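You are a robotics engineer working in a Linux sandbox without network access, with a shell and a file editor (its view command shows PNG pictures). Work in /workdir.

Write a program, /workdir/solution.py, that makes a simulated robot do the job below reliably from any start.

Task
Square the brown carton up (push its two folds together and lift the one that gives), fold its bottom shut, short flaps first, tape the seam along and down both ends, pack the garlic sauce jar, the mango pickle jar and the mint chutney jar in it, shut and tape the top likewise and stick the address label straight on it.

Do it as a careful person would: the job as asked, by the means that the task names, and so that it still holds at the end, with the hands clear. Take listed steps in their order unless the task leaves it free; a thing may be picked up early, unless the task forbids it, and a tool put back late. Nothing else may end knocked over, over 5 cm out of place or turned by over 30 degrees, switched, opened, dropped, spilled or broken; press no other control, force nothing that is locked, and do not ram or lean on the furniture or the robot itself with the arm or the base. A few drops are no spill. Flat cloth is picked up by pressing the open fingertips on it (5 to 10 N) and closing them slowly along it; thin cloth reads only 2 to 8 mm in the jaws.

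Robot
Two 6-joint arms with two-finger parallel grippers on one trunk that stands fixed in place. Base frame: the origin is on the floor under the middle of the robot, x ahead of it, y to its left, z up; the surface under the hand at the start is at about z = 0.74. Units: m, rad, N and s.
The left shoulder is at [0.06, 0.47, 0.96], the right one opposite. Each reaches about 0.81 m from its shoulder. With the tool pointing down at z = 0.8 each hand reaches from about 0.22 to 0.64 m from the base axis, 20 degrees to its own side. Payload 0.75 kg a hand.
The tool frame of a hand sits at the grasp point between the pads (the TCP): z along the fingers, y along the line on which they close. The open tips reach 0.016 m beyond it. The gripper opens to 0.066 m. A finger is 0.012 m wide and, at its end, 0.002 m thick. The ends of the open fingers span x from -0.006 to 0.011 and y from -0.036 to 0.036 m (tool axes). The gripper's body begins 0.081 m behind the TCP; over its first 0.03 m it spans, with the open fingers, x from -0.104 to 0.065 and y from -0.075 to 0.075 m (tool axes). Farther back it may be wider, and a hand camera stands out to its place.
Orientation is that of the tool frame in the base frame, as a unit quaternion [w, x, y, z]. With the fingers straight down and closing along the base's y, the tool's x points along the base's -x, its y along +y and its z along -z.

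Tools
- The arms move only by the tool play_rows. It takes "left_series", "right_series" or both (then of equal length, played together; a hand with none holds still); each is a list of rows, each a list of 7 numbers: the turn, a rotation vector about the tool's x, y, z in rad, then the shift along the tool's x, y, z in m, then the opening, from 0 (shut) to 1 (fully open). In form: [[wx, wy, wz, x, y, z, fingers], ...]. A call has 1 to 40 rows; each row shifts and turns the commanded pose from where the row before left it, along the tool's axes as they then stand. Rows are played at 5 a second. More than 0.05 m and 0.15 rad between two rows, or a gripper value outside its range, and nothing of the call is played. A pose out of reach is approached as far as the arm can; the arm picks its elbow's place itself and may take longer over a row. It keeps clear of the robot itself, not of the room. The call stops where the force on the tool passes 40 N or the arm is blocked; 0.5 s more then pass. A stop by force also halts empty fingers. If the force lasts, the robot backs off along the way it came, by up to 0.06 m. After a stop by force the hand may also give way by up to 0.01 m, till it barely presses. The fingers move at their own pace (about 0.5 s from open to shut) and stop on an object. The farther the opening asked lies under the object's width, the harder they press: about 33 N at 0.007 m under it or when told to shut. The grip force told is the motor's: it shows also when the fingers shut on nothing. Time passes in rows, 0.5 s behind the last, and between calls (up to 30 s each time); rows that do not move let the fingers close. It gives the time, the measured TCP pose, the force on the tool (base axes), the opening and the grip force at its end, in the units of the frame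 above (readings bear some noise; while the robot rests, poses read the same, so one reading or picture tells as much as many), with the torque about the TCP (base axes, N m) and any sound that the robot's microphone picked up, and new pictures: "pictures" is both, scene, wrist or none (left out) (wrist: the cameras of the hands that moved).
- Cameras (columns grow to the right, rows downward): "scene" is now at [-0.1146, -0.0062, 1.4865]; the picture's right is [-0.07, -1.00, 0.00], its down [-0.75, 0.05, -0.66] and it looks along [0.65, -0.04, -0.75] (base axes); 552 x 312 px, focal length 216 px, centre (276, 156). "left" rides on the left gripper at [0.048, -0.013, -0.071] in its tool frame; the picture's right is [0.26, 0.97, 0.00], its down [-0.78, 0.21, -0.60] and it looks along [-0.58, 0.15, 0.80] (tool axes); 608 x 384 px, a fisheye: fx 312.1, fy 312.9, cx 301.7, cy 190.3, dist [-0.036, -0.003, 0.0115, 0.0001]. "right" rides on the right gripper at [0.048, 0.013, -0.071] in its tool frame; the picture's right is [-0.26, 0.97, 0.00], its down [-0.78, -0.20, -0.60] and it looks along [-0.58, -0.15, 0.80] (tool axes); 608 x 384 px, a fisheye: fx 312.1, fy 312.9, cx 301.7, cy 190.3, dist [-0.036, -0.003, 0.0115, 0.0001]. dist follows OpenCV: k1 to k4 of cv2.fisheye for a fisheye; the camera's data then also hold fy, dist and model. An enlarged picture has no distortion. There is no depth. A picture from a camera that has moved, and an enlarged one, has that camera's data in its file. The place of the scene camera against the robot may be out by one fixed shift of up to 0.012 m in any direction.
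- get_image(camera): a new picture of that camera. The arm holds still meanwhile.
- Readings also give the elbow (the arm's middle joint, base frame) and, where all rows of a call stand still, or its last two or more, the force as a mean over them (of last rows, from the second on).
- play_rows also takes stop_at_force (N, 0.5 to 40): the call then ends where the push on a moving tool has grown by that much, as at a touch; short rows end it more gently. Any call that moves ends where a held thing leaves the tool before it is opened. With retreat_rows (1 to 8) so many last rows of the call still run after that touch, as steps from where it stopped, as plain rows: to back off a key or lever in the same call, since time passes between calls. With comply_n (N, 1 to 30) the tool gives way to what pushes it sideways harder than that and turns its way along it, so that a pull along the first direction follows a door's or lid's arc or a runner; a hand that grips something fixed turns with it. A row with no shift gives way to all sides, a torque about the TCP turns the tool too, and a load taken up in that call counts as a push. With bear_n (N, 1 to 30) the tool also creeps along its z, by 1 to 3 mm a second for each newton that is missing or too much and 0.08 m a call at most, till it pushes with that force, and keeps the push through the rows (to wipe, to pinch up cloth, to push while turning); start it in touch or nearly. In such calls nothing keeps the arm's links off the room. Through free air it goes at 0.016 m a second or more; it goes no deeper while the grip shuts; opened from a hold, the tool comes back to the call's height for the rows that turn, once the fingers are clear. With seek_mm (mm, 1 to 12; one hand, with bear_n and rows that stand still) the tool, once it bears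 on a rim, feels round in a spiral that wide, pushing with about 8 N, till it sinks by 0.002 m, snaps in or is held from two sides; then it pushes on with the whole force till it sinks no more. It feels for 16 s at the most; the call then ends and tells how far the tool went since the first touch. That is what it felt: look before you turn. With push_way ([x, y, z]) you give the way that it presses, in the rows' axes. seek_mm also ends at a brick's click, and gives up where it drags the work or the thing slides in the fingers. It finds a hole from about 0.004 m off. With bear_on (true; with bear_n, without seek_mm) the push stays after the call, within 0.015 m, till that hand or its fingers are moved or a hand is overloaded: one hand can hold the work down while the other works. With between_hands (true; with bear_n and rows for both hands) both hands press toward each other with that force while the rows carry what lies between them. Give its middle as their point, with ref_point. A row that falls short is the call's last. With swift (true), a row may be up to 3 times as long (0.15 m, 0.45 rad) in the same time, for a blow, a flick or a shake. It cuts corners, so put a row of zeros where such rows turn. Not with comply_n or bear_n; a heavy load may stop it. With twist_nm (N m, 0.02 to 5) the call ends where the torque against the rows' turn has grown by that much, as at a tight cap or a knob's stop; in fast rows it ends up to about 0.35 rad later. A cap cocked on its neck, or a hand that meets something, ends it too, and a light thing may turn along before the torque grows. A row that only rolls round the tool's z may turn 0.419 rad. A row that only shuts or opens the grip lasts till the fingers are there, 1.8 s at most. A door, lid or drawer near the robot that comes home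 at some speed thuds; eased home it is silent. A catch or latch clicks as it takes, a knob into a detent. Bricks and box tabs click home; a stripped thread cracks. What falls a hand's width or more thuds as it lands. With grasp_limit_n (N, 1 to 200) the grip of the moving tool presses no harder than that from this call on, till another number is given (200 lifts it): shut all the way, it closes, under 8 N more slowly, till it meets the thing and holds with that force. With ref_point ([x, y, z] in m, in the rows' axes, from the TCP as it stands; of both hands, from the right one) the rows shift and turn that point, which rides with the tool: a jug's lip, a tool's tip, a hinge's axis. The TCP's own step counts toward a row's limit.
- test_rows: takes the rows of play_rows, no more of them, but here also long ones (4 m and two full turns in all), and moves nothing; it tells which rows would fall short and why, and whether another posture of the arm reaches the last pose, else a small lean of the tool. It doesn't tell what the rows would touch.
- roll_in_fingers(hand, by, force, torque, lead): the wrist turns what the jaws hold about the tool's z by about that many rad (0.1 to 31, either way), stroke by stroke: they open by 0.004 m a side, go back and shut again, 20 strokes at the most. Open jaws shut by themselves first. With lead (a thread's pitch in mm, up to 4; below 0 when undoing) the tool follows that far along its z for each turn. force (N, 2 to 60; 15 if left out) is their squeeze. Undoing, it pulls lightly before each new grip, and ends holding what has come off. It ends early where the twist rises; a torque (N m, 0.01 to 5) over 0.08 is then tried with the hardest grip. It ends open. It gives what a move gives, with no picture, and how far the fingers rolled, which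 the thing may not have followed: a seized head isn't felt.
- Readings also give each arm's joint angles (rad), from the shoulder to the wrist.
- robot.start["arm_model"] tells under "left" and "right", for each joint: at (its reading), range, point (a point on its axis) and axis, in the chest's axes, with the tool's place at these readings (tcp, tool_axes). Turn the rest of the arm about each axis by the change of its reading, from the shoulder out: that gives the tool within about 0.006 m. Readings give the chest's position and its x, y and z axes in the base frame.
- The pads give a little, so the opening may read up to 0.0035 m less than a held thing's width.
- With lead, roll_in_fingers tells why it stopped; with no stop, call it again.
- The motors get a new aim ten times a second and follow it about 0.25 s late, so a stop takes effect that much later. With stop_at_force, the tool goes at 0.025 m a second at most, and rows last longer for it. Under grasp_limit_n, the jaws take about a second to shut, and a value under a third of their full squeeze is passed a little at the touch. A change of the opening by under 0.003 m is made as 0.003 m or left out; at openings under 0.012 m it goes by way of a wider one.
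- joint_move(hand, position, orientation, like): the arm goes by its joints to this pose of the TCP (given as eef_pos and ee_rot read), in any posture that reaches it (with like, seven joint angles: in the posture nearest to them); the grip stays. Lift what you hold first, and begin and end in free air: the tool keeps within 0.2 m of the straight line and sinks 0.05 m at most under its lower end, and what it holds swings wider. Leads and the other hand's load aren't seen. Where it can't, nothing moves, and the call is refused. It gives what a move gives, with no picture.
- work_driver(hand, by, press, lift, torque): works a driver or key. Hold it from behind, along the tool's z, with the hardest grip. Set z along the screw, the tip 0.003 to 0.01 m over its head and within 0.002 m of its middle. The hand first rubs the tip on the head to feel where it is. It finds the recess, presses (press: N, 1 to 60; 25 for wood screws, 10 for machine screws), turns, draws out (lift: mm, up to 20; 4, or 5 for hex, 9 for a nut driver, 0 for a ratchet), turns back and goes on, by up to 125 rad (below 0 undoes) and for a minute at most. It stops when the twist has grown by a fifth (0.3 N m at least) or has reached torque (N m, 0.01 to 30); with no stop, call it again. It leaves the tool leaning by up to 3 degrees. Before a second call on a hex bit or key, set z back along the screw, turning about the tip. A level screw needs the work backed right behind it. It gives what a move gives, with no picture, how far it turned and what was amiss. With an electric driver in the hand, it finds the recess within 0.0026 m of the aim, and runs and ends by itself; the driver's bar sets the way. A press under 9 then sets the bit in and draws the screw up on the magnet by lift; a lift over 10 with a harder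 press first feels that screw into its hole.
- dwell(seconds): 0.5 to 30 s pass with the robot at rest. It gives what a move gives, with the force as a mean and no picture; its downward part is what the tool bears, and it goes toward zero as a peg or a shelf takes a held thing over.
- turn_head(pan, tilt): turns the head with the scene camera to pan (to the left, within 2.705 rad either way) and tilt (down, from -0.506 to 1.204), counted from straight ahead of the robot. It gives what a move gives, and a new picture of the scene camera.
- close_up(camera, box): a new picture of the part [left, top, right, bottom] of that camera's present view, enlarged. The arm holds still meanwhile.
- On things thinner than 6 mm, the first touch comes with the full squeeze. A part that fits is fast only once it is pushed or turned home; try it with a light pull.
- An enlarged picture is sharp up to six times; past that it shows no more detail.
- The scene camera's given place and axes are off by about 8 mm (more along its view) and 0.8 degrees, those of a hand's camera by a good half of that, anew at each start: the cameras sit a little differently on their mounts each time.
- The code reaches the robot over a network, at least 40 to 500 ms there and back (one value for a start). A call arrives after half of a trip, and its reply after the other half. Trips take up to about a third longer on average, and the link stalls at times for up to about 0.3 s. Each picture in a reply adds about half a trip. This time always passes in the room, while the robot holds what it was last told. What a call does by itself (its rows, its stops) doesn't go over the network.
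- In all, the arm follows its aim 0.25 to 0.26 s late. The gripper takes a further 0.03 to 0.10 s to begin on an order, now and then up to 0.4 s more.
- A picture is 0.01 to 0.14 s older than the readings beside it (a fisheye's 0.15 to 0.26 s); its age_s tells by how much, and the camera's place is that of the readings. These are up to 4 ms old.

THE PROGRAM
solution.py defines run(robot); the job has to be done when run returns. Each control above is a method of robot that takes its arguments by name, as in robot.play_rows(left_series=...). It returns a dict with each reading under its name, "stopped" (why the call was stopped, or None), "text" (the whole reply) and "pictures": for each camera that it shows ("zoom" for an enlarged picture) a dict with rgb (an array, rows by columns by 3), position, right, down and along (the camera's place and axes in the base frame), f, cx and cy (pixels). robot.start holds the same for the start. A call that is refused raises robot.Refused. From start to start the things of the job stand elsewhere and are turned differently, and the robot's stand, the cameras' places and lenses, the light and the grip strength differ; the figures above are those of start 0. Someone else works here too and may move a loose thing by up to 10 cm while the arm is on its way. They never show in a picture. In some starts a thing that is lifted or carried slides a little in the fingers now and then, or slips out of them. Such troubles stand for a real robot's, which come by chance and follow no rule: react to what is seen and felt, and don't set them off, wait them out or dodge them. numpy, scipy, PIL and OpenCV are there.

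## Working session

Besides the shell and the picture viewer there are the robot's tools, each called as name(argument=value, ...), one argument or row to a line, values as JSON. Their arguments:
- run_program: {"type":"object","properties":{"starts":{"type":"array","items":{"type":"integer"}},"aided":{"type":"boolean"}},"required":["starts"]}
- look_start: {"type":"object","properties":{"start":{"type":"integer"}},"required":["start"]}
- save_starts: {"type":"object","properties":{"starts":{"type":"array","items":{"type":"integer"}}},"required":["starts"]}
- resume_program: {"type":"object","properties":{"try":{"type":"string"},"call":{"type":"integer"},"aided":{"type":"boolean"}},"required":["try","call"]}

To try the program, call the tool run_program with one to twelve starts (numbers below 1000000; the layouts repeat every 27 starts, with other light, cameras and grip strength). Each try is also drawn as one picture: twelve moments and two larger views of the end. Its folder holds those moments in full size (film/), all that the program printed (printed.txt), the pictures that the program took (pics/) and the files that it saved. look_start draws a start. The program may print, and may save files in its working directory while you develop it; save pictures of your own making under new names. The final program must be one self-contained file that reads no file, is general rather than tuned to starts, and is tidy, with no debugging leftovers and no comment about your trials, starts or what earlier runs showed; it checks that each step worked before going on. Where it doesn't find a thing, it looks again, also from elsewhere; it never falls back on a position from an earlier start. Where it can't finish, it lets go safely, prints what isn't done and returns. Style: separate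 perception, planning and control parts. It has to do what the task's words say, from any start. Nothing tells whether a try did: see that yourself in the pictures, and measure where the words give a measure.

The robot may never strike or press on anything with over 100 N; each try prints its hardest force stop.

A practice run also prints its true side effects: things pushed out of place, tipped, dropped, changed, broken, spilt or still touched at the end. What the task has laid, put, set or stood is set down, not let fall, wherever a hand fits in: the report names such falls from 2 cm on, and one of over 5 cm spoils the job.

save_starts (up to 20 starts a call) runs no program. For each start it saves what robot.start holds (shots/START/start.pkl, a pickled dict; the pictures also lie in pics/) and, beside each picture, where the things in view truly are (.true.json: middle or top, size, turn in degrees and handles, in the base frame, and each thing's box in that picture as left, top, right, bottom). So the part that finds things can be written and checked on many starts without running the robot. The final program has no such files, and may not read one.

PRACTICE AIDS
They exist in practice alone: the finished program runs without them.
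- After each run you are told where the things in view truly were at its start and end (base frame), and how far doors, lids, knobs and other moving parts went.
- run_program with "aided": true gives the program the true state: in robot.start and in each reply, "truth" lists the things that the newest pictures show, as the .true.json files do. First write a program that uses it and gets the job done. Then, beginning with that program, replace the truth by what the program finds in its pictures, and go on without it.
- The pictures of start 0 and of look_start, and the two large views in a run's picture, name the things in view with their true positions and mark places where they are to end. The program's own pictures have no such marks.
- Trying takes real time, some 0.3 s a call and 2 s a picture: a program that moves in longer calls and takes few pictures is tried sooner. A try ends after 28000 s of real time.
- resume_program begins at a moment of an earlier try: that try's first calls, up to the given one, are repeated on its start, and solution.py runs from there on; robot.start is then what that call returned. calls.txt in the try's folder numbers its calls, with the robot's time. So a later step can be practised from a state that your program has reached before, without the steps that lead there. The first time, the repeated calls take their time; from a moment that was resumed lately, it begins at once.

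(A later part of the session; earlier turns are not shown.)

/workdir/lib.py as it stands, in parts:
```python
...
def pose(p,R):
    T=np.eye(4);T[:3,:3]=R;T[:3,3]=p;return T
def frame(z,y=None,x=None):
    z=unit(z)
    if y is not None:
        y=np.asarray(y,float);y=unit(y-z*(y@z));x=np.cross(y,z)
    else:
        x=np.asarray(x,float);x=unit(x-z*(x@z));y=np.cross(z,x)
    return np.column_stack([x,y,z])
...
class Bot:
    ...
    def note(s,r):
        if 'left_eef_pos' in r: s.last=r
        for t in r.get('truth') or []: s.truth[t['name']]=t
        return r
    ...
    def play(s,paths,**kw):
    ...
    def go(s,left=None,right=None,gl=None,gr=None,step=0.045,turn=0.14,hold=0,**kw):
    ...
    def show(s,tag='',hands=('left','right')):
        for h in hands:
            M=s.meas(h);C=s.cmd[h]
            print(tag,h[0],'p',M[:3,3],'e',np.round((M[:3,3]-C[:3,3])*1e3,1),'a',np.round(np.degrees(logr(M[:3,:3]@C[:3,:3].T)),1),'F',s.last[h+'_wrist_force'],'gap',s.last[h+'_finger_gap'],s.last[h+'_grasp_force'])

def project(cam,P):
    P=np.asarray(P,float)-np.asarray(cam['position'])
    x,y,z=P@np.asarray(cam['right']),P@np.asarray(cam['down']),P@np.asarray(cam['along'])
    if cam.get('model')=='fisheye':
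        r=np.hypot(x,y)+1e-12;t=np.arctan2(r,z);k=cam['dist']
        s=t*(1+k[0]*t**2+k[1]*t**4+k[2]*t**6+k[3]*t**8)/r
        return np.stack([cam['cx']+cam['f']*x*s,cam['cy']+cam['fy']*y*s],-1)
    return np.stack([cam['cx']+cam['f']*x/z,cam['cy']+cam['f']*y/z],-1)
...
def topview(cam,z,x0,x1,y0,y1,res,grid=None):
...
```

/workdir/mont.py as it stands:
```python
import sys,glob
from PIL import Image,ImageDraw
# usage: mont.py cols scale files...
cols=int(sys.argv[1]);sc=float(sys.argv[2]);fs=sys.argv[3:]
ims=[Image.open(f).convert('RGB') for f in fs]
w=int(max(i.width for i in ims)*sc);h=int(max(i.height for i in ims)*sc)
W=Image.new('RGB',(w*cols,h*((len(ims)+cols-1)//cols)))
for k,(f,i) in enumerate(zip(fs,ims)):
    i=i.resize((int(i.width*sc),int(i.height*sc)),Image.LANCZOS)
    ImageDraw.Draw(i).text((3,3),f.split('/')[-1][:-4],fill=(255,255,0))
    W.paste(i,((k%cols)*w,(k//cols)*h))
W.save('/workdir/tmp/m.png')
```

View /workdir/tmp/m.png

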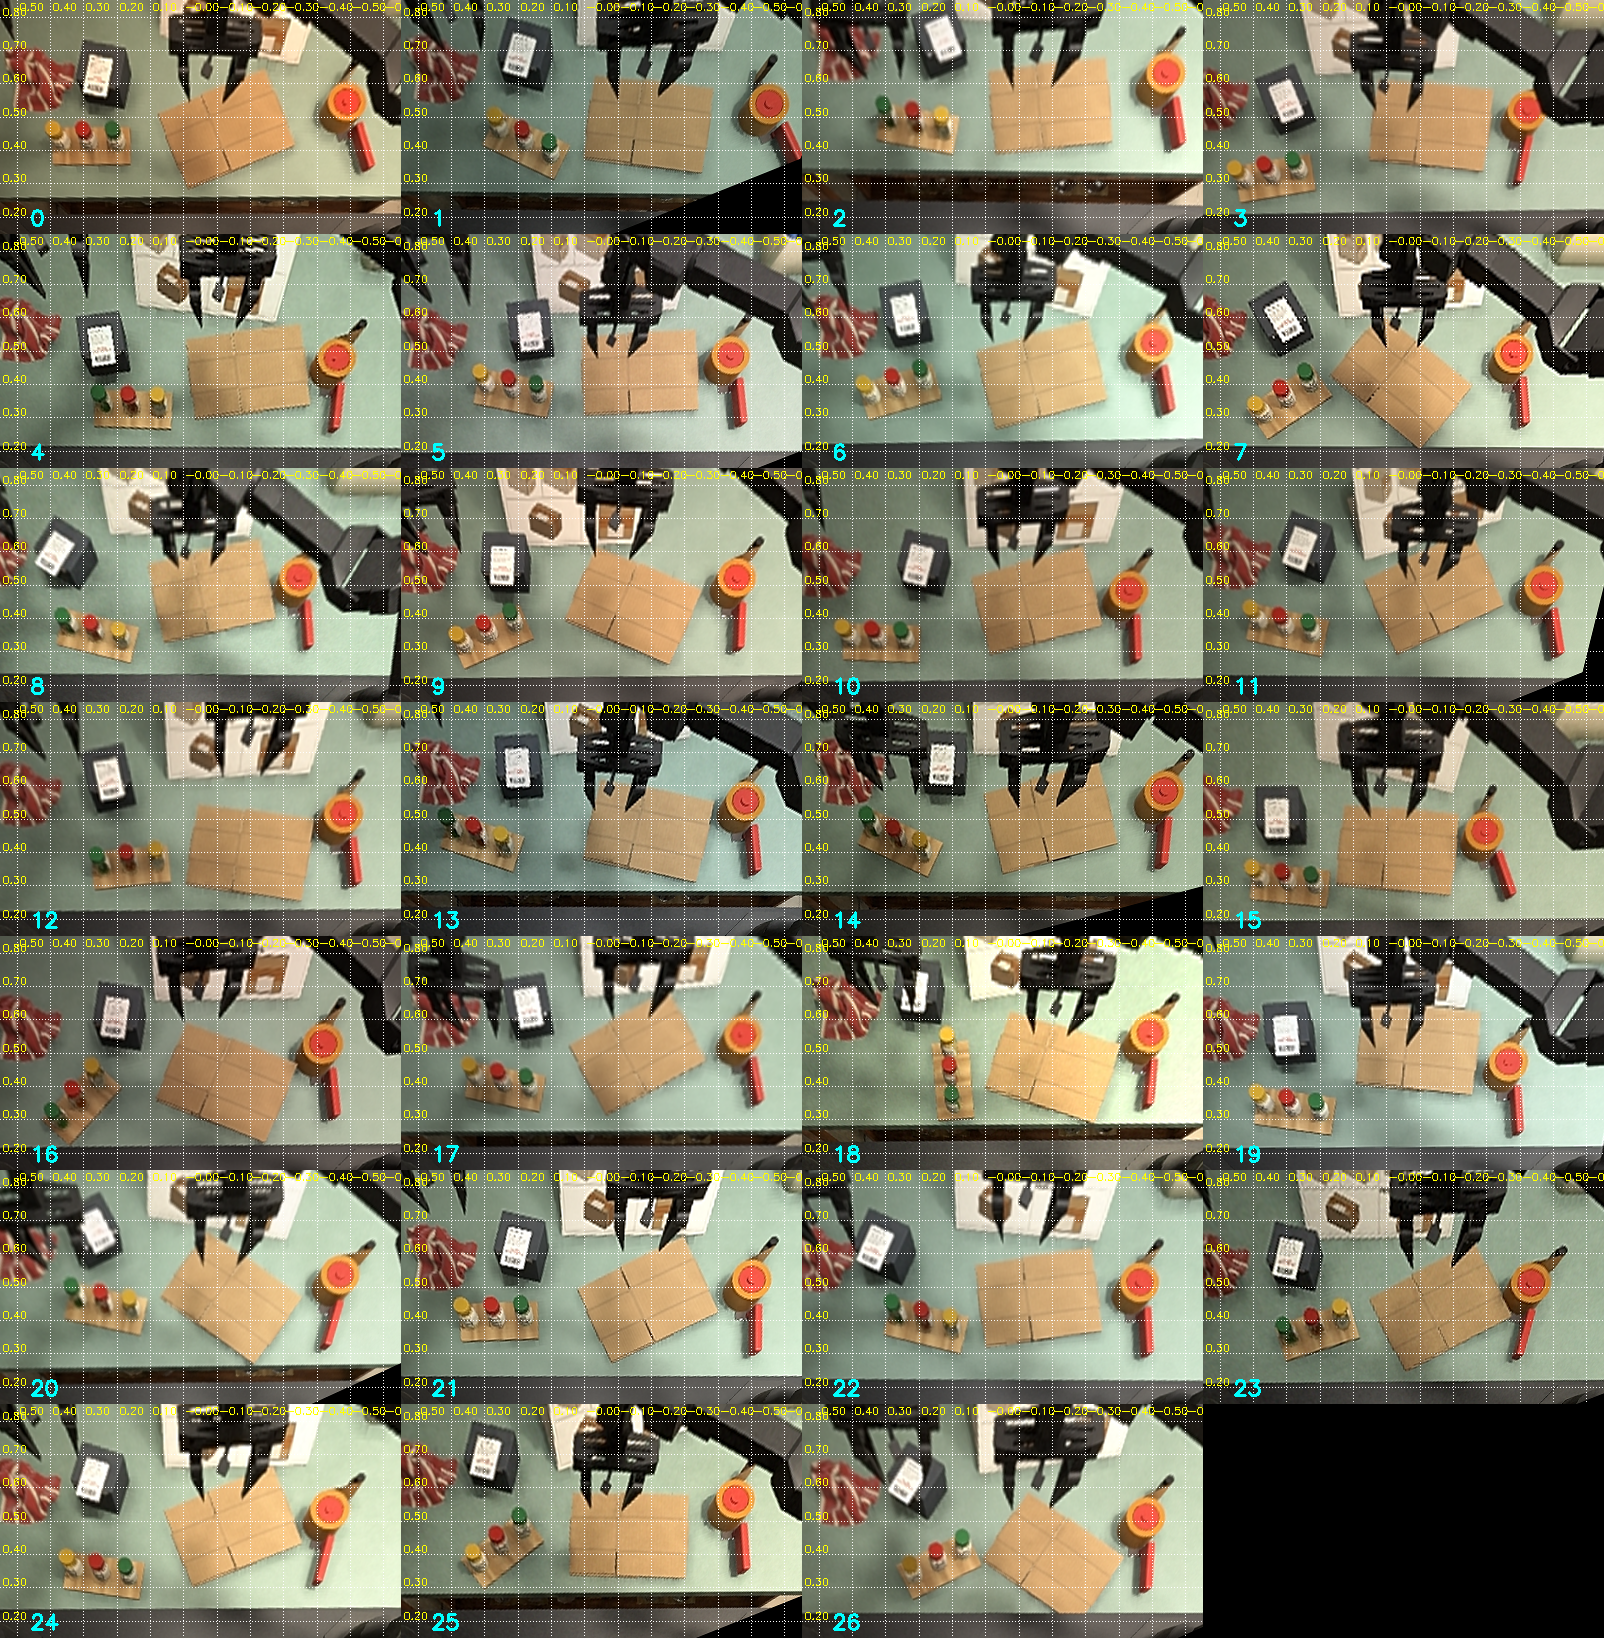

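```bash
cd /workdir
cat >> lib.py <<'EOF'
Z=np.array([0,0,1.0])
def tip(p,R,d=0.016): return pose(np.asarray(p)-R[:,2]*d,R)
def zoom(b,P,half=0.2):
    c=b.r.start['pictures']['scene'] if not hasattr(b,'scene') else b.scene
    u,v=project(c,P);d=np.linalg.norm(np.asarray(P)-c['position']);w=half*c['f']/d;h=w*312/552
    return b.note(b.r.close_up(camera='scene',box=[float(max(0,u-w)),float(max(0,v-h)),float(min(552,u+w)),float(min(312,v+h))]))
def state(b,r=None,tag=''):
    T=(r or b.last).get('truth') or []
    s=' '.join('%s=%g'%(''.join(w[0] for w in t['name'].split()[2:]),t['now']) for t in T if 'now' in t)
    c=[t for t in T if t['name']=='brown carton']
    print(tag,s,*[(t['centre'],t['yaw'],t['tilt']) for t in c])
EOF
cat > solution.py <<'EOF'
import sys,time
sys.path.insert(0,'/workdir')
from lib import *
def run(robot):
    t0=time.time()
    b=Bot(robot)
    c=b.truth['brown carton'];yaw=np.radians(c['yaw']);C=np.array(c['centre']);C[2]=0.74
    u=np.array([np.cos(yaw),np.sin(yaw),0]);a=np.cross(Z,u)
    RL=lambda t:frame(u*np.sin(np.radians(t))-Z*np.cos(np.radians(t)),y=a)
    RR=lambda t:frame(-u*np.sin(np.radians(t))-Z*np.cos(np.radians(t)),y=-a)
    Lf=C-0.105*u;H=C+0.105*u;Rf=C+0.245*u
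    b.go(left=tip(Lf-0.025*u+Z*0.15,RL(15)),right=tip(Rf+0.025*u+Z*0.15,RR(15)))
    for z in (0.03,0.01,0,-0.01,-0.02):
        b.go(left=tip(Lf-0.025*u+Z*z,RL(15)),right=tip(Rf+0.025*u+Z*z,RR(15)),step=0.02);b.show(z)
    zoom(b,C+0.07*u+Z*0.05,0.28)
    b.go(left=tip(Lf+0.0*u-Z*0.008,RL(15)),right=tip(Rf-0.005*u-Z*0.008,RR(15)),step=0.005,pictures='wrist');b.show('push')
    state(b,zoom(b,C+0.07*u+Z*0.05,0.28))
    def arc(th):
        t=np.radians(th)
        return tip(H+(0.145*np.cos(t)-0.012)*u+Z*(0.135*np.sin(t)-0.008),RR(15+min(th,60)*0.6))
    last=0
    for th in (15,45,90,120):
        b.play({'right':[(arc(t),1) for t in np.arange(last+3,th+0.1,3)],'left':[(tip(Lf-Z*0.008,RL(15+max(0,t-60)*0.5)),1) for t in np.arange(last+3,th+0.1,3)]});last=th
        b.show(th);state(b,zoom(b,C+0.07*u+Z*0.05,0.28))
    b.play({'right':[(arc(t),1) for t in np.arange(117,90,-3)]})
    T=b.cmd['right'].copy();T[:3,3]+=u*0.12+Z*0.03
    b.go(right=T,step=0.01)
    state(b,zoom(b,C+0.07*u+Z*0.05,0.28))
    robot.dwell(seconds=10)
    state(b,zoom(b,C+0.07*u+Z*0.05,0.28))
    print(time.time()-t0)
EOF
cat > last.sh <<'EOF'
#!/bin/bash
# last.sh cols scale [pattern] : montage of the newest run's pictures
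d=$(ls -d /workdir/runs/* | sort | tail -1)
python3 /workdir/mont.py $1 $2 $(ls $d/pics/*.png | grep -v /000_ | grep -E "${3:-.}")
EOF
chmod +x last.sh
```

```text
(no output)
```

run_program(
  starts=[0],
  aided=true,
)

```text
start 0: the program crashed; ended at 19 s after 16 calls; force stops 2, the hardest at 40 N; side effects: carton right is still touched; carton left is still touched; picture: runs/006_start0/film.png
truly, at the start (base frame, m): brown carton middle [0.442, -0.068, 0.742], turned -69.0 degrees; garlic sauce jar middle [0.42, 0.348, 0.782], turned -90.0 degrees; brown carton inside top [0.401, -0.085, 0.813], turned -69.0 degrees; mango pickle jar middle [0.42, 0.268, 0.782], turned -90.0 degrees; mint chutney jar middle [0.42, 0.188, 0.782], turned -90.0 degrees; address label middle [0.56, 0.224, 0.815], turned -101.0 degrees; brown carton left bottom flap middle [0.353, -0.066, 0.748], turned to 0.0 degrees (shut 90.0, open 0.0); brown carton front bottom flap middle [0.362, -0.1, 0.742], turned to 0.0 degrees (shut 90.0, open 0.0); brown carton left wall middle [0.429, -0.036, 0.748], turned to 2.0 degrees (shut 90.0, open 0.0); brown carton left top flap middle [0.506, -0.006, 0.748], turned to 0.0 degrees (shut 90.0, open 0.0); brown carton front top flap middle [0.523, -0.037, 0.742], turned to 0.0 degrees (shut 90.0, open 0.0); brown carton back bottom flap middle [0.413, -0.23, 0.751], turned to 0.0 degrees (shut 90.0, open 0.0); brown carton back wall middle [0.493, -0.199, 0.751], turned to 178.0 degrees (shut 90.0, open 0.0); preserves board middle [0.42, 0.268, 0.744], turned -90.0 degrees; brown carton back top flap middle [0.574, -0.167, 0.751], turned to 0.0 degrees (shut 90.0, open 0.0); label feeder middle [0.592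, 0.217, 0.777], turned -101.0 degrees
truly, at the end (base frame, m): brown carton middle [0.444, -0.059, 0.783], turned -68.0 degrees; garlic sauce jar middle [0.42, 0.348, 0.782], turned -90.0 degrees; brown carton inside top [0.395, -0.049, 0.851], turned -68.0 degrees; mango pickle jar middle [0.42, 0.268, 0.782], turned -90.0 degrees; mint chutney jar middle [0.42, 0.188, 0.782], turned -90.0 degrees; address label middle [0.56, 0.224, 0.815], turned -101.0 degrees; brown carton left wall middle [0.432, -0.026, 0.776], turned to 2.0 degrees (shut 90.0, open 0.0); brown carton right wall middle [0.504, -0.209, 0.849], turned to 2.0 degrees (shut 90.0, open 0.0); brown carton left top flap middle [0.509, 0.003, 0.773], turned to 0.0 degrees (shut 90.0, open 0.0); brown carton right top flap middle [0.581, -0.18, 0.847], turned to -0.0 degrees (shut 90.0, open 0.0); brown carton left bottom flap middle [0.355, -0.055, 0.778], turned to 0.0 degrees (shut 90.0, open 0.0); brown carton back wall middle [0.491, -0.177, 0.842], turned to 178.0 degrees (shut 90.0, open 0.0); brown carton right bottom flap middle [0.427, -0.239, 0.852], turned to -0.0 degrees (shut 90.0, open 0.0); brown carton front top flap middle [0.525, -0.028, 0.78], turned to 0.0 degrees (shut 90.0, open 0.0); brown carton front bottom flap middle [0.364, -0.089, 0.785], turned to 0.0 degrees (shut 90.0, open 0.0); brown carton back top flap middle [0.572, -0.146, 0.84], turned to 0.0 degrees (shut 90.0, open 0.0)
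truly, parts that move: brown carton left bottom flap turns from 90 (shut) to 0 (open) degrees: 0 at the start, 0 to 0 on the way, 0 at the end; brown carton front bottom flap turns from 90 (shut) to 0 (open) degrees: 0 at the start, 0 to 0 on the way, 0 at the end; brown carton left wall turns from 90 (shut) to 0 (open) degrees: 2 at the start, 2 to 2 on the way, 2 at the end; brown carton left top flap turns from 90 (shut) to 0 (open) degrees: 0 at the start, 0 to 0 on the way, 0 at the end; brown carton front top flap turns from 90 (shut) to 0 (open) degrees: 0 at the start, 0 to 0 on the way, 0 at the end; brown carton back bottom flap turns from 90 (shut) to 0 (open) degrees: 0 at the start, 0 to 0 on the way, 0 at the end; brown carton back wall turns from 90 (shut) to 0 (open) degrees: 178 at the start, 178 to 178 on the way, 178 at the end; brown carton back top flap turns from 90 (shut) to 0 (open) degrees: 0 at the start, 0 to 0 on the way, 0 at the end
pped in row 3 (left hand): the force on the tool passed its limit at 40 N (the readings are from after the stop); the commanded pose is now the measured one
push l p [0.3978 0.0558 0.7588] e [0. 0. 0.] a [0. 0. 0.] F [6.3, -7.3, 4.7] gap 0.0659 0.0
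push r p [ 0.5424 -0.3216  0.7543] e [0. 0. 0.] a [0. 0. 0.] F [2.0, 0.1, 3.5] gap 0.0659 0.1
 lw=2 rw=2 ltf=0 rtf=-0 lbf=0 rbf=-0 bw=178 ftf=0 btf=0 ([0.442, -0.068, 0.742], -69.0, 0)
15 l p [0.4085 0.0385 0.7587] e [ 5.6  4.6 11.2] a [-0.6 -0.5  0.4] F [-11.5, 17.3, 13.2] gap 0.0659 0.0
15 r p [ 0.5233 -0.3032  0.7645] e [ -4.6 -11.5 -17.1] a [-1.4  1.   0.4] F [-0.9, -6.3, -7.2] gap 0.0659 0.0
 lw=2 rw=2 ltf=0 rtf=-0 bw=178 lbf=0 rbf=-0 ftf=0 btf=0 fbf=0 ([0.44, -0.068, 0.746], -71.0, 2)
45 l p [0.409  0.039  0.7583] e [ 6.1  5.1 10.8] a [-0.5 -0.1  1.9] F [-10.4, 17.5, 15.5] gap 0.0659 0.0
45 r p [ 0.5266 -0.292   0.8298] e [ 10.7 -31.5  -9.5] a [-2.3 -1.5 -0.9] F [10.9, -18.3, -1.1] gap 0.0659 0.1
 lw=2 rw=2 ltf=0 lbf=0 rtf=-0 bw=178 rbf=-0 ftf=0 fbf=0 btf=0 ([0.442, -0.064, 0.768], -69.0, 14)
STOPPED stopped in row 10 (right hand): the force on the tool passed its limit at 40 N (the readings are from after the stop); the commanded pose is now the measured one
90 l p [0.4089 0.043  0.76  ] e [0. 0. 0.] a [0. 0. 0.] F [-10.5, 13.3, 1.8] gap 0.0659 0.2
90 r p [ 0.5276 -0.273   0.8667] e [0. 0. 0.] a [0. 0. 0.] F [-11.3, -2.1, 1.1] gap 0.0659 0.1
 lw=2 rw=2 ltf=0 rtf=-0 lbf=0 bw=178 rbf=-0 ftf=0 fbf=0 btf=0 ([0.444, -0.058, 0.783], -68.0, 22)
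Traceback (most recent call last):
  File "solution.py", line 23, in run
    b.play({'right':[(arc(t),1) for t in np.arange(last+3,th+0.1,3)],'left':[(tip(Lf-Z*0.008,RL(15+max(0,t-60)*0.5)),1) for t in np.arange(last+3,th+0.1,3)]});last=th
    ~~~~~~^^^^^^^^^^^^^^^^^^^^^^^^^^^^^^^^^^^^^^^^^^^^^^^^^^^^^^^^^^^^^^^^^^^^^^^^^^^^^^^^^^^^^^^^^^^^^^^^^^^^^^^^^^^^^^^^^^^^^^^^^^^^^^^^^^^^^^^^^^^^^^^^^^^^
  File "/workdir/lib.py", line 47, in play
    r=s.note(s.r.play_rows(**a,**kw))
             ~~~~~~~~~~~~~^^^^^^^^^^
Refused: row 1 steps farther than a row can; nothing moved
```

```bash
cd /workdir; ./last.sh 3 1
```

```text
(no output)
```

View /workdir/tmp/m.png

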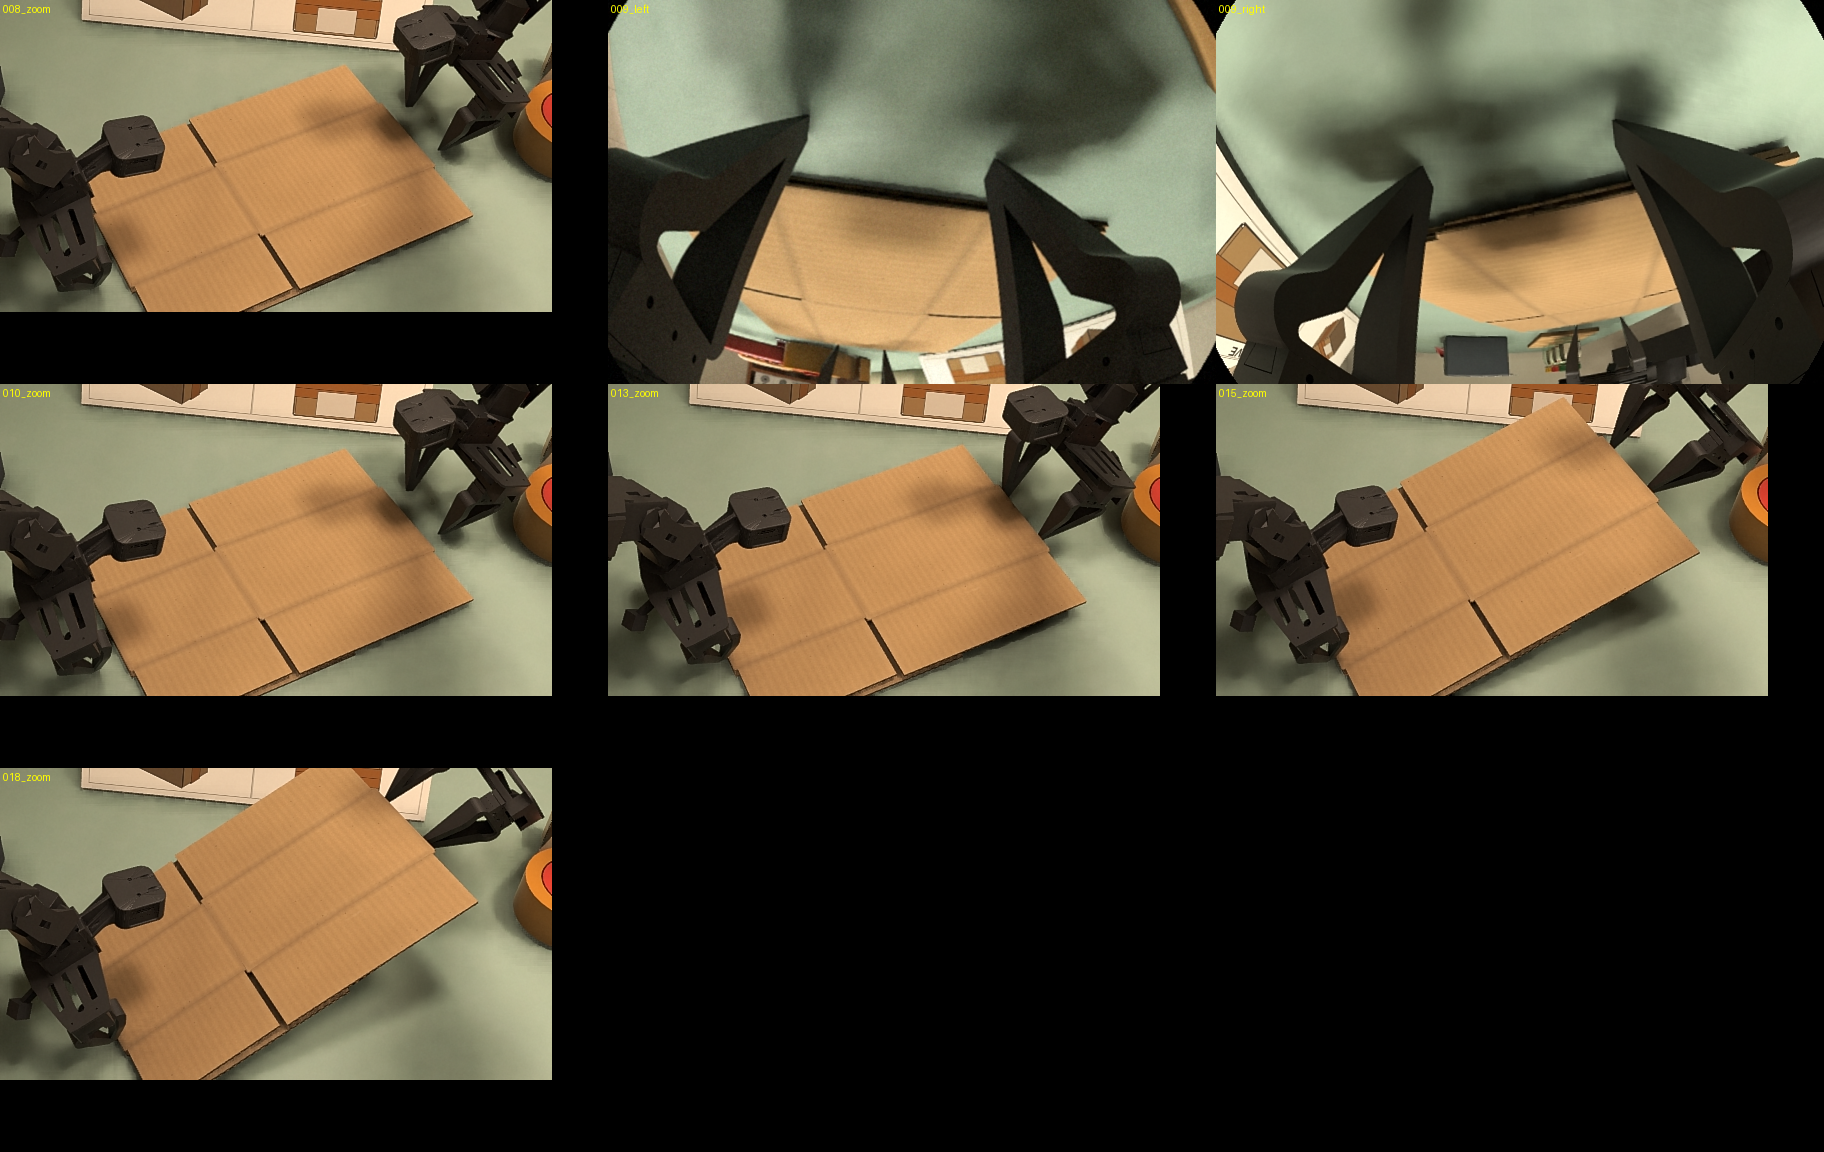

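```bash
cd /workdir; head -12 runs/006_start0/printed.txt | cut -c1-150
cat > solution.py <<'EOF'
import sys,time
sys.path.insert(0,'/workdir')
from lib import *
def run(robot):
    t0=time.time()
    b=Bot(robot)
    c=b.truth['brown carton'];yaw=np.radians(c['yaw']);C=np.array(c['centre']);C[2]=0.74
    u=np.array([np.cos(yaw),np.sin(yaw),0]);a=np.cross(Z,u)
    RL=lambda t:frame(u*np.sin(np.radians(t))-Z*np.cos(np.radians(t)),y=a)
    RR=lambda t:frame(-u*np.sin(np.radians(t))-Z*np.cos(np.radians(t)),y=-a)
    Lf=C-0.105*u;H=C+0.105*u;Rf=C+0.245*u
    b.go(left=tip(Lf-0.025*u+Z*0.15,RL(15)),right=tip(Rf+0.025*u+Z*0.15,RR(0)))
    b.go(left=tip(Lf-0.025*u+Z*0.03,RL(15)),right=tip(Rf+0.025*u+Z*0.03,RR(0)))
    b.go(left=tip(Lf-0.025*u+Z*0.002,RL(15)),right=tip(Rf+0.025*u+Z*0.0,RR(0)),step=0.01);b.show('down')
    for h in ('left','right'):
        robot.close_up(camera=h,box=[200,130,400,260])
    for d in (0,0.01,0.02,0.03,0.04):
        r=b.go(left=tip(Lf+d*0.3*u+Z*0.002,RL(15)),right=tip(Rf-d*u+Z*0.0,RR(0)),step=0.004);b.show(d)
        state(b,zoom(b,Rf,0.1))
        if r['stopped']:break
    print(time.time()-t0)
EOF
```

```text
0.03 l p [0.3984 0.0554 0.7906] e [ 4.5 -1.8  5.1] a [-0.1 -0.6 -0. ] F [3.4, -4.8, 4.0] gap 0.0659 0.1
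0.03 r p [ 0.5452 -0.3206  0.7924] e [5.  3.3 6.9] a [ 0.9 -0.5 -0.1] F [5.2, 1.0, 3.8] gap 0.0659 0.1
0.01 l p [0.3975 0.0567 0.7705] e [ 3.6 -0.5  5. ] a [-0.  -0.4  0. ] F [2.3, -3.6, 4.9] gap 0.0659 0.0
0.01 r p [ 0.5439 -0.3208  0.7708] e [3.7 3.1 5.3] a [ 1.  -0.4 -0.1] F [1.6, 1.1, 4.1] gap 0.0659 0.2
0 l p [0.3972 0.057  0.7602] e [ 3.3 -0.2  4.7] a [-0.  -0.4  0. ] F [-0.2, -1.0, 4.8] gap 0.0659 0.1
0 r p [ 0.543  -0.3212  0.762 ] e [2.8 2.7 6.5] a [ 1.  -0.6 -0.1] F [4.7, 1.1, 3.6] gap 0.0659 0.0
-0.01 l p [0.3978 0.0565 0.7589] e [ 3.9 -0.7 13.4] a [-0.1 -0.7 -0.6] F [-5.3, 7.8, 18.3] gap 0.0659 0.0
-0.01 r p [ 0.5423 -0.3213  0.7544] e [2.1 2.6 8.9] a [ 0.9 -0.4 -0.2] F [-1.5, -2.0, 10.2] gap 0.0659 0.1
-0.02 l p [0.3981 0.0561 0.7585] e [ 4.2 -1.1 23. ] a [-0.2 -1.  -1.3] F [-6.4, 11.9, 31.1] gap 0.0659 0.1
-0.02 r p [ 0.5427 -0.3216  0.754 ] e [ 2.5  2.3 18.5] a [ 1.  -0.5 -0.4] F [-5.8, -4.1, 20.9] gap 0.0659 0.1
STOPPED stopped in row 3 (left hand): the force on the tool passed its limit at 40 N (the readings are from after the stop); the commanded pose is now
push l p [0.3978 0.0558 0.7588] e [0. 0. 0.] a [0. 0. 0.] F [6.3, -7.3, 4.7] gap 0.0659 0.0
```

run_program(
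  starts=[0],
  aided=true,
)

```text
start 0: the program ran to its end; ended at 14 s after 13 calls; force stops 1, the hardest at 40 N; side effects: carton is still touched; carton left is still touched; carton back is still touched; picture: runs/007_start0/film.png
truly, at the start (base frame, m): brown carton middle [0.442, -0.068, 0.742], turned -69.0 degrees; garlic sauce jar middle [0.42, 0.348, 0.782], turned -90.0 degrees; brown carton inside top [0.401, -0.085, 0.813], turned -69.0 degrees; mango pickle jar middle [0.42, 0.268, 0.782], turned -90.0 degrees; mint chutney jar middle [0.42, 0.188, 0.782], turned -90.0 degrees; address label middle [0.56, 0.224, 0.815], turned -101.0 degrees; brown carton left bottom flap middle [0.353, -0.066, 0.748], turned to 0.0 degrees (shut 90.0, open 0.0); brown carton front bottom flap middle [0.362, -0.1, 0.742], turned to 0.0 degrees (shut 90.0, open 0.0); brown carton left wall middle [0.429, -0.036, 0.748], turned to 2.0 degrees (shut 90.0, open 0.0); brown carton left top flap middle [0.506, -0.006, 0.748], turned to 0.0 degrees (shut 90.0, open 0.0); brown carton front top flap middle [0.523, -0.037, 0.742], turned to 0.0 degrees (shut 90.0, open 0.0); brown carton back bottom flap middle [0.413, -0.23, 0.751], turned to 0.0 degrees (shut 90.0, open 0.0); brown carton back wall middle [0.493, -0.199, 0.751], turned to 178.0 degrees (shut 90.0, open 0.0); preserves board middle [0.42, 0.268, 0.744], turned -90.0 degrees; brown carton back top flap middle [0.574, -0.167, 0.751], turned to 0.0 degrees (shut 90.0, open 0.0); label feeder middle [0.592, 0.217, 0.777], turned -101.0 degrees
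truly, at the end (base frame, m): brown carton middle [0.446, -0.066, 0.742], turned -70.0 degrees; garlic sauce jar middle [0.42, 0.348, 0.782], turned -90.0 degrees; brown carton inside top [0.405, -0.081, 0.814], turned -70.0 degrees; mango pickle jar middle [0.42, 0.268, 0.782], turned -90.0 degrees; mint chutney jar middle [0.42, 0.188, 0.782], turned -90.0 degrees; address label middle [0.56, 0.224, 0.815], turned -101.0 degrees; brown carton right wall middle [0.506, -0.231, 0.744], turned to 2.0 degrees (shut 90.0, open 0.0); brown carton left wall middle [0.435, -0.033, 0.748], turned to 2.0 degrees (shut 90.0, open 0.0); brown carton back wall middle [0.494, -0.198, 0.75], turned to 178.0 degrees (shut 90.0, open 0.0); brown carton left top flap middle [0.512, -0.005, 0.748], turned to 0.0 degrees (shut 90.0, open 0.0); brown carton right top flap middle [0.583, -0.203, 0.744], turned to -0.0 degrees (shut 90.0, open 0.0); brown carton right bottom flap middle [0.428, -0.259, 0.744], turned to -0.0 degrees (shut 90.0, open 0.0); brown carton left bottom flap middle [0.357, -0.061, 0.748], turned to 0.0 degrees (shut 90.0, open 0.0); brown carton back top flap middle [0.575, -0.169, 0.75], turned to 0.0 degrees (shut 90.0, open 0.0); brown carton back bottom flap middle [0.413, -0.227, 0.75], turned to 0.0 degrees (shut 90.0, open 0.0); brown carton front top flap middle [0.528, -0.037, 0.742], turned to 0.0 degrees (shut 90.0, open 0.0)
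truly, parts that move: brown carton left bottom flap turns from 90 (shut) to 0 (open) degrees: 0 at the start, 0 to 0 on the way, 0 at the end; brown carton front bottom flap turns from 90 (shut) to 0 (open) degrees: 0 at the start, 0 to 0.1 on the way, 0.1 at the end; brown carton left wall turns from 90 (shut) to 0 (open) degrees: 2 at the start, 2 to 2 on the way, 2 at the end; brown carton left top flap turns from 90 (shut) to 0 (open) degrees: 0 at the start, 0 to 0 on the way, 0 at the end; brown carton front top flap turns from 90 (shut) to 0 (open) degrees: 0 at the start, 0 to 0 on the way, 0 at the end; brown carton back bottom flap turns from 90 (shut) to 0 (open) degrees: 0 at the start, 0 to 0 on the way, 0 at the end; brown carton back wall turns from 90 (shut) to 0 (open) degrees: 178 at the start, 178 to 178 on the way, 178 at the end; brown carton back top flap turns from 90 (shut) to 0 (open) degrees: 0 at the start, 0 to 0 on the way, 0 at the end
down l p [0.3974 0.0567 0.762 ] e [ 3.5 -0.5  4.5] a [-0.2 -0.6  0.1] F [3.0, -3.9, 4.5] gap 0.0659 0.0
down r p [ 0.5408 -0.3173  0.7628] e [2.  2.8 6.8] a [ 0.9 -0.3 -0.1] F [5.4, 1.2, 4.5] gap 0.0659 0.1
0 l p [0.404  0.039  0.7586] e [1.1 5.1 1.1] a [ 0.5 -0.1  0.4] F [-13.8, 17.7, 3.1] gap 0.0659 0.1
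0 r p [ 0.5324 -0.2975  0.761 ] e [ 2.6 -0.8  5. ] a [ 0.7 -0.2  0.1] F [5.6, -0.3, 3.5] gap 0.0659 0.0
 lw=2 bw=178 ltf=0 lbf=0 bbf=0 btf=0 ftf=0 fbf=0 ([0.443, -0.066, 0.742], -69.0, 0)
0.01 l p [0.4053 0.0381 0.7586] e [1.3 7.  1.1] a [0.6 0.3 0.8] F [-15.1, 20.4, 5.7] gap 0.0659 0.1
0.01 r p [ 0.5321 -0.2975  0.7607] e [  5.9 -10.1   4.7] a [ 0.1 -0.2  0.3] F [4.3, -6.9, 4.9] gap 0.0659 0.0
 lw=2 bw=178 ltf=0 lbf=0 bbf=0 btf=0 ftf=0 fbf=0 ([0.444, -0.066, 0.742], -69.0, 0)
0.02 l p [0.408  0.0383 0.7582] e [ 3.  10.   0.7] a [1.  0.3 1.1] F [-18.5, 27.2, 10.7] gap 0.0659 0.0
0.02 r p [ 0.5316 -0.2975  0.7605] e [  9.  -19.4   4.5] a [-0.5 -0.3  0.5] F [5.8, -12.0, 7.6] gap 0.0659 0.4
 lw=2 bw=178 ltf=0 lbf=0 bbf=0 btf=0 ftf=0 fbf=0.1 ([0.445, -0.066, 0.742], -70.0, 0)
STOPPED stopped in row 3 (left hand): the force on the tool passed its limit at 40 N (the readings are from after the stop); the commanded pose is now the measured one
0.03 l p [0.41   0.0385 0.7585] e [0. 0. 0.] a [0. 0. 0.] F [-3.2, 2.3, 0.7] gap 0.0659 0.0
0.03 r p [ 0.5312 -0.2978  0.7606] e [0. 0. 0.] a [0. 0. 0.] F [5.4, 1.1, 0.2] gap 0.0659 0.1
 lw=2 bw=178 ltf=0 lbf=0 btf=0 bbf=0 ftf=0 fbf=0.1 ([0.446, -0.066, 0.742], -70.0, 0)
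31.629643201828003
```

```bash
cd /workdir; ./last.sh 3 0.9
```

```text
(no output)
```

View /workdir/tmp/m.png

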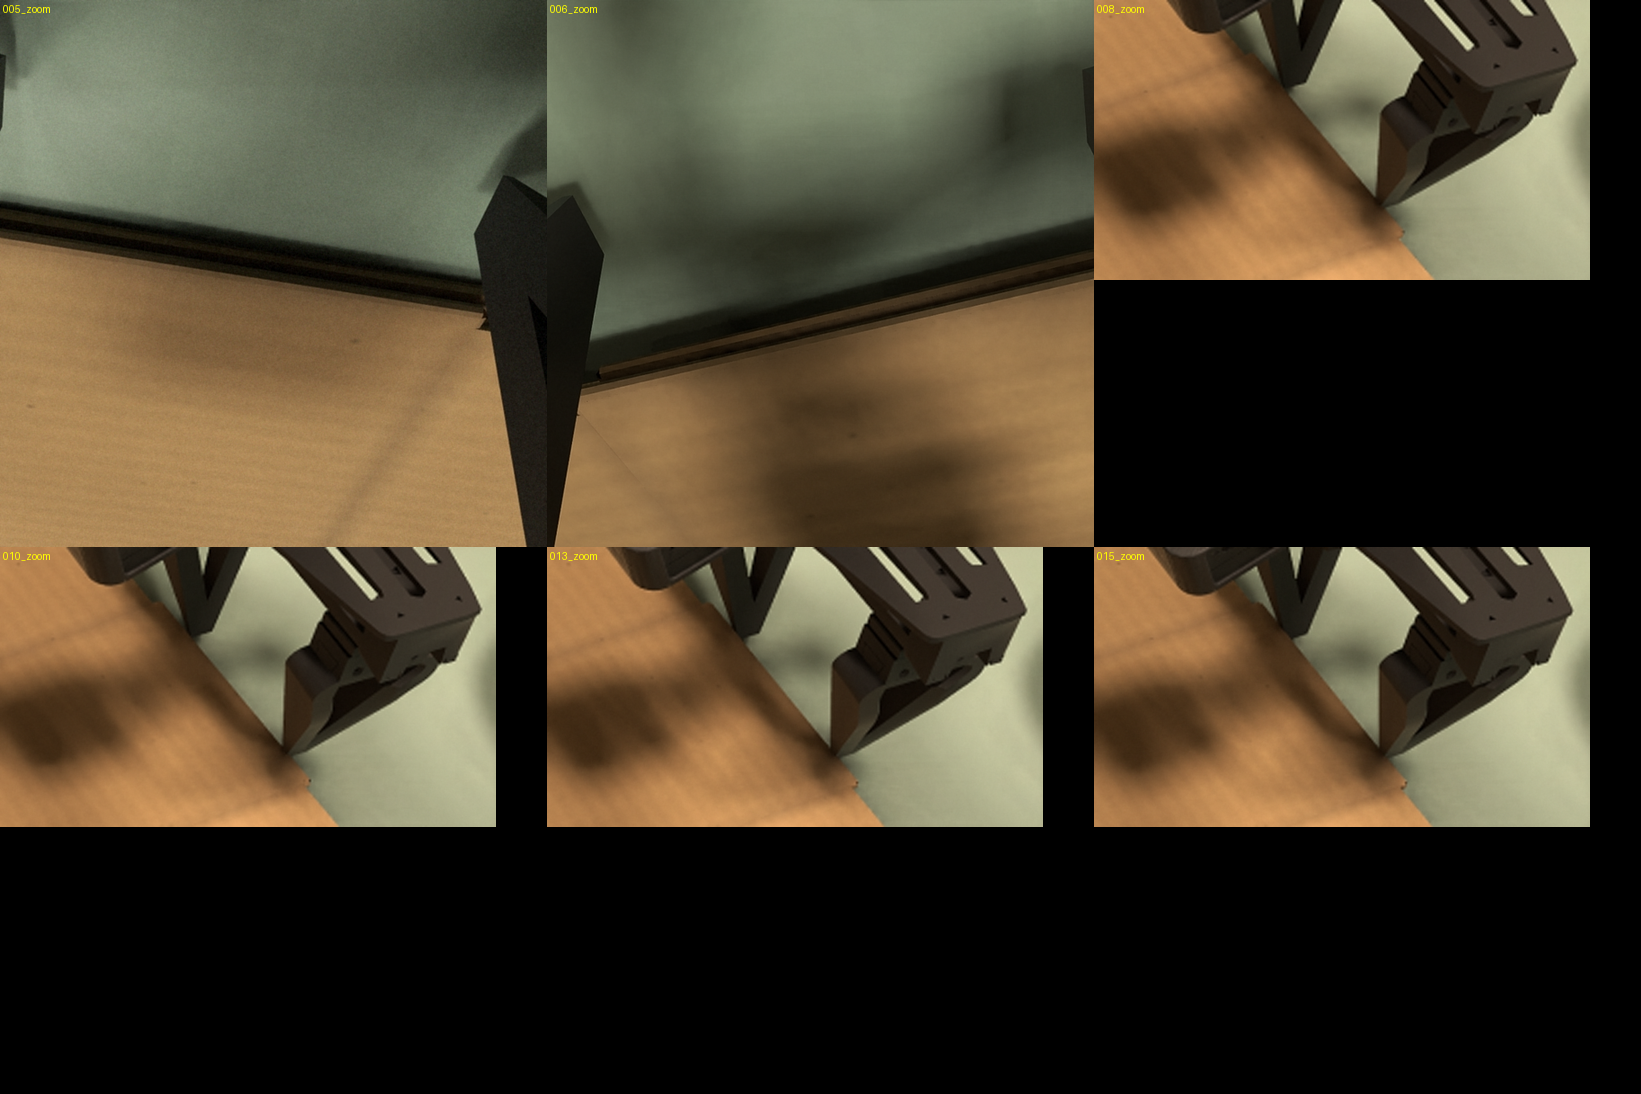

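```bash
cd /workdir
cat >> lib.py <<'EOF'
def wzoom(b,h,P,half,show=None):
    c=b.r.get_image(camera=h)['pictures'][h]
    u,v=project(c,P);w=half*c['f']/np.linalg.norm(np.asarray(P)-c['position'])
    w=max(w,40);hh=w*384/608
    return b.r.close_up(camera=h,box=[float(max(0,u-w)),float(max(0,v-hh)),float(min(608,u+w)),float(min(384,v+hh))])
EOF
cat > solution.py <<'EOF'
import sys,time
sys.path.insert(0,'/workdir')
from lib import *
def run(robot):
    t0=time.time()
    b=Bot(robot)
    c=b.truth['brown carton'];yaw=np.radians(c['yaw']);C=np.array(c['centre']);C[2]=0.74
    u=np.array([np.cos(yaw),np.sin(yaw),0]);a=np.cross(Z,u)
    Lf=C-0.105*u;H=C+0.105*u;Rf=C+0.245*u
    R=frame(a*0.5-Z*0.87,y=-u)
    b.go(right=tip(Rf-0.16*a+Z*0.1+0.02*u,R))
    b.go(right=tip(Rf-0.14*a+Z*0.015+0.02*u,R))
    wzoom(b,'right',Rf-0.07*a+Z*0.008,0.035)
    b.go(right=tip(Rf-0.14*a+Z*0.05+0.02*u,R))
    b.go(right=tip(C+0.07*u-0.14*a+Z*0.05,R))
    b.go(right=tip(C+0.07*u-0.14*a+Z*0.015,R))
    wzoom(b,'right',C+0.06*u-0.12*a+Z*0.008,0.045)
    b.go(right=tip(C+0.07*u-0.14*a+Z*0.05,R))
    b.go(right=tip(Lf-0.14*a+Z*0.05-0.01*u,R))
    b.go(right=tip(Lf-0.14*a+Z*0.015-0.01*u,R))
    wzoom(b,'right',Lf-0.07*a+Z*0.008,0.035)
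    print(time.time()-t0)
EOF
```

```text
(no output)
```

run_program(
  starts=[0],
  aided=true,
)

```text
start 0: the program ran to its end; ended at 14 s after 14 calls; force stops 0; side effects: none; picture: runs/008_start0/film.png
truly, at the start (base frame, m): brown carton middle [0.442, -0.068, 0.742], turned -69.0 degrees; garlic sauce jar middle [0.42, 0.348, 0.782], turned -90.0 degrees; brown carton inside top [0.401, -0.085, 0.813], turned -69.0 degrees; mango pickle jar middle [0.42, 0.268, 0.782], turned -90.0 degrees; mint chutney jar middle [0.42, 0.188, 0.782], turned -90.0 degrees; address label middle [0.56, 0.224, 0.815], turned -101.0 degrees; brown carton left bottom flap middle [0.353, -0.066, 0.748], turned to 0.0 degrees (shut 90.0, open 0.0); brown carton front bottom flap middle [0.362, -0.1, 0.742], turned to 0.0 degrees (shut 90.0, open 0.0); brown carton left wall middle [0.429, -0.036, 0.748], turned to 2.0 degrees (shut 90.0, open 0.0); brown carton left top flap middle [0.506, -0.006, 0.748], turned to 0.0 degrees (shut 90.0, open 0.0); brown carton front top flap middle [0.523, -0.037, 0.742], turned to 0.0 degrees (shut 90.0, open 0.0); brown carton back bottom flap middle [0.413, -0.23, 0.751], turned to 0.0 degrees (shut 90.0, open 0.0); brown carton back wall middle [0.493, -0.199, 0.751], turned to 178.0 degrees (shut 90.0, open 0.0); preserves board middle [0.42, 0.268, 0.744], turned -90.0 degrees; brown carton back top flap middle [0.574, -0.167, 0.751], turned to 0.0 degrees (shut 90.0, open 0.0); label feeder middle [0.592, 0.217, 0.777], turned -101.0 degrees
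truly, at the end (base frame, m): brown carton middle [0.442, -0.068, 0.742], turned -69.0 degrees; garlic sauce jar middle [0.42, 0.348, 0.782], turned -90.0 degrees; brown carton inside top [0.401, -0.085, 0.813], turned -69.0 degrees; mango pickle jar middle [0.42, 0.268, 0.782], turned -90.0 degrees; mint chutney jar middle [0.42, 0.188, 0.782], turned -90.0 degrees; address label middle [0.56, 0.224, 0.815], turned -101.0 degrees; brown carton front bottom flap middle [0.362, -0.1, 0.742], turned to 0.0 degrees (shut 90.0, open 0.0); brown carton back bottom flap middle [0.413, -0.23, 0.751], turned to 0.0 degrees (shut 90.0, open 0.0); brown carton left bottom flap middle [0.353, -0.066, 0.748], turned to 0.0 degrees (shut 90.0, open 0.0); brown carton right bottom flap middle [0.43, -0.262, 0.744], turned to -0.0 degrees (shut 90.0, open 0.0); brown carton back wall middle [0.493, -0.199, 0.751], turned to 178.0 degrees (shut 90.0, open 0.0); brown carton left wall middle [0.429, -0.036, 0.748], turned to 2.0 degrees (shut 90.0, open 0.0); brown carton front top flap middle [0.523, -0.037, 0.742], turned to 0.0 degrees (shut 90.0, open 0.0); brown carton back top flap middle [0.574, -0.167, 0.751], turned to 0.0 degrees (shut 90.0, open 0.0); brown carton left top flap middle [0.506, -0.006, 0.748], turned to 0.0 degrees (shut 90.0, open 0.0); preserves board middle [0.42, 0.268, 0.744], turned -90.0 degrees
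truly, parts that move: brown carton left bottom flap turns from 90 (shut) to 0 (open) degrees: 0 at the start, 0 to 0 on the way, 0 at the end; brown carton front bottom flap turns from 90 (shut) to 0 (open) degrees: 0 at the start, 0 to 0 on the way, 0 at the end; brown carton left wall turns from 90 (shut) to 0 (open) degrees: 2 at the start, 2 to 2 on the way, 2 at the end; brown carton left top flap turns from 90 (shut) to 0 (open) degrees: 0 at the start, 0 to 0 on the way, 0 at the end; brown carton front top flap turns from 90 (shut) to 0 (open) degrees: 0 at the start, 0 to 0 on the way, 0 at the end; brown carton back bottom flap turns from 90 (shut) to 0 (open) degrees: 0 at the start, 0 to 0 on the way, 0 at the end; brown carton back wall turns from 90 (shut) to 0 (open) degrees: 178 at the start, 178 to 178 on the way, 178 at the end; brown carton back top flap turns from 90 (shut) to 0 (open) degrees: 0 at the start, 0 to 0 on the way, 0 at the end
27.742051124572754
```

```bash
cd /workdir; ./last.sh 2 1.2
```

```text
(no output)
```

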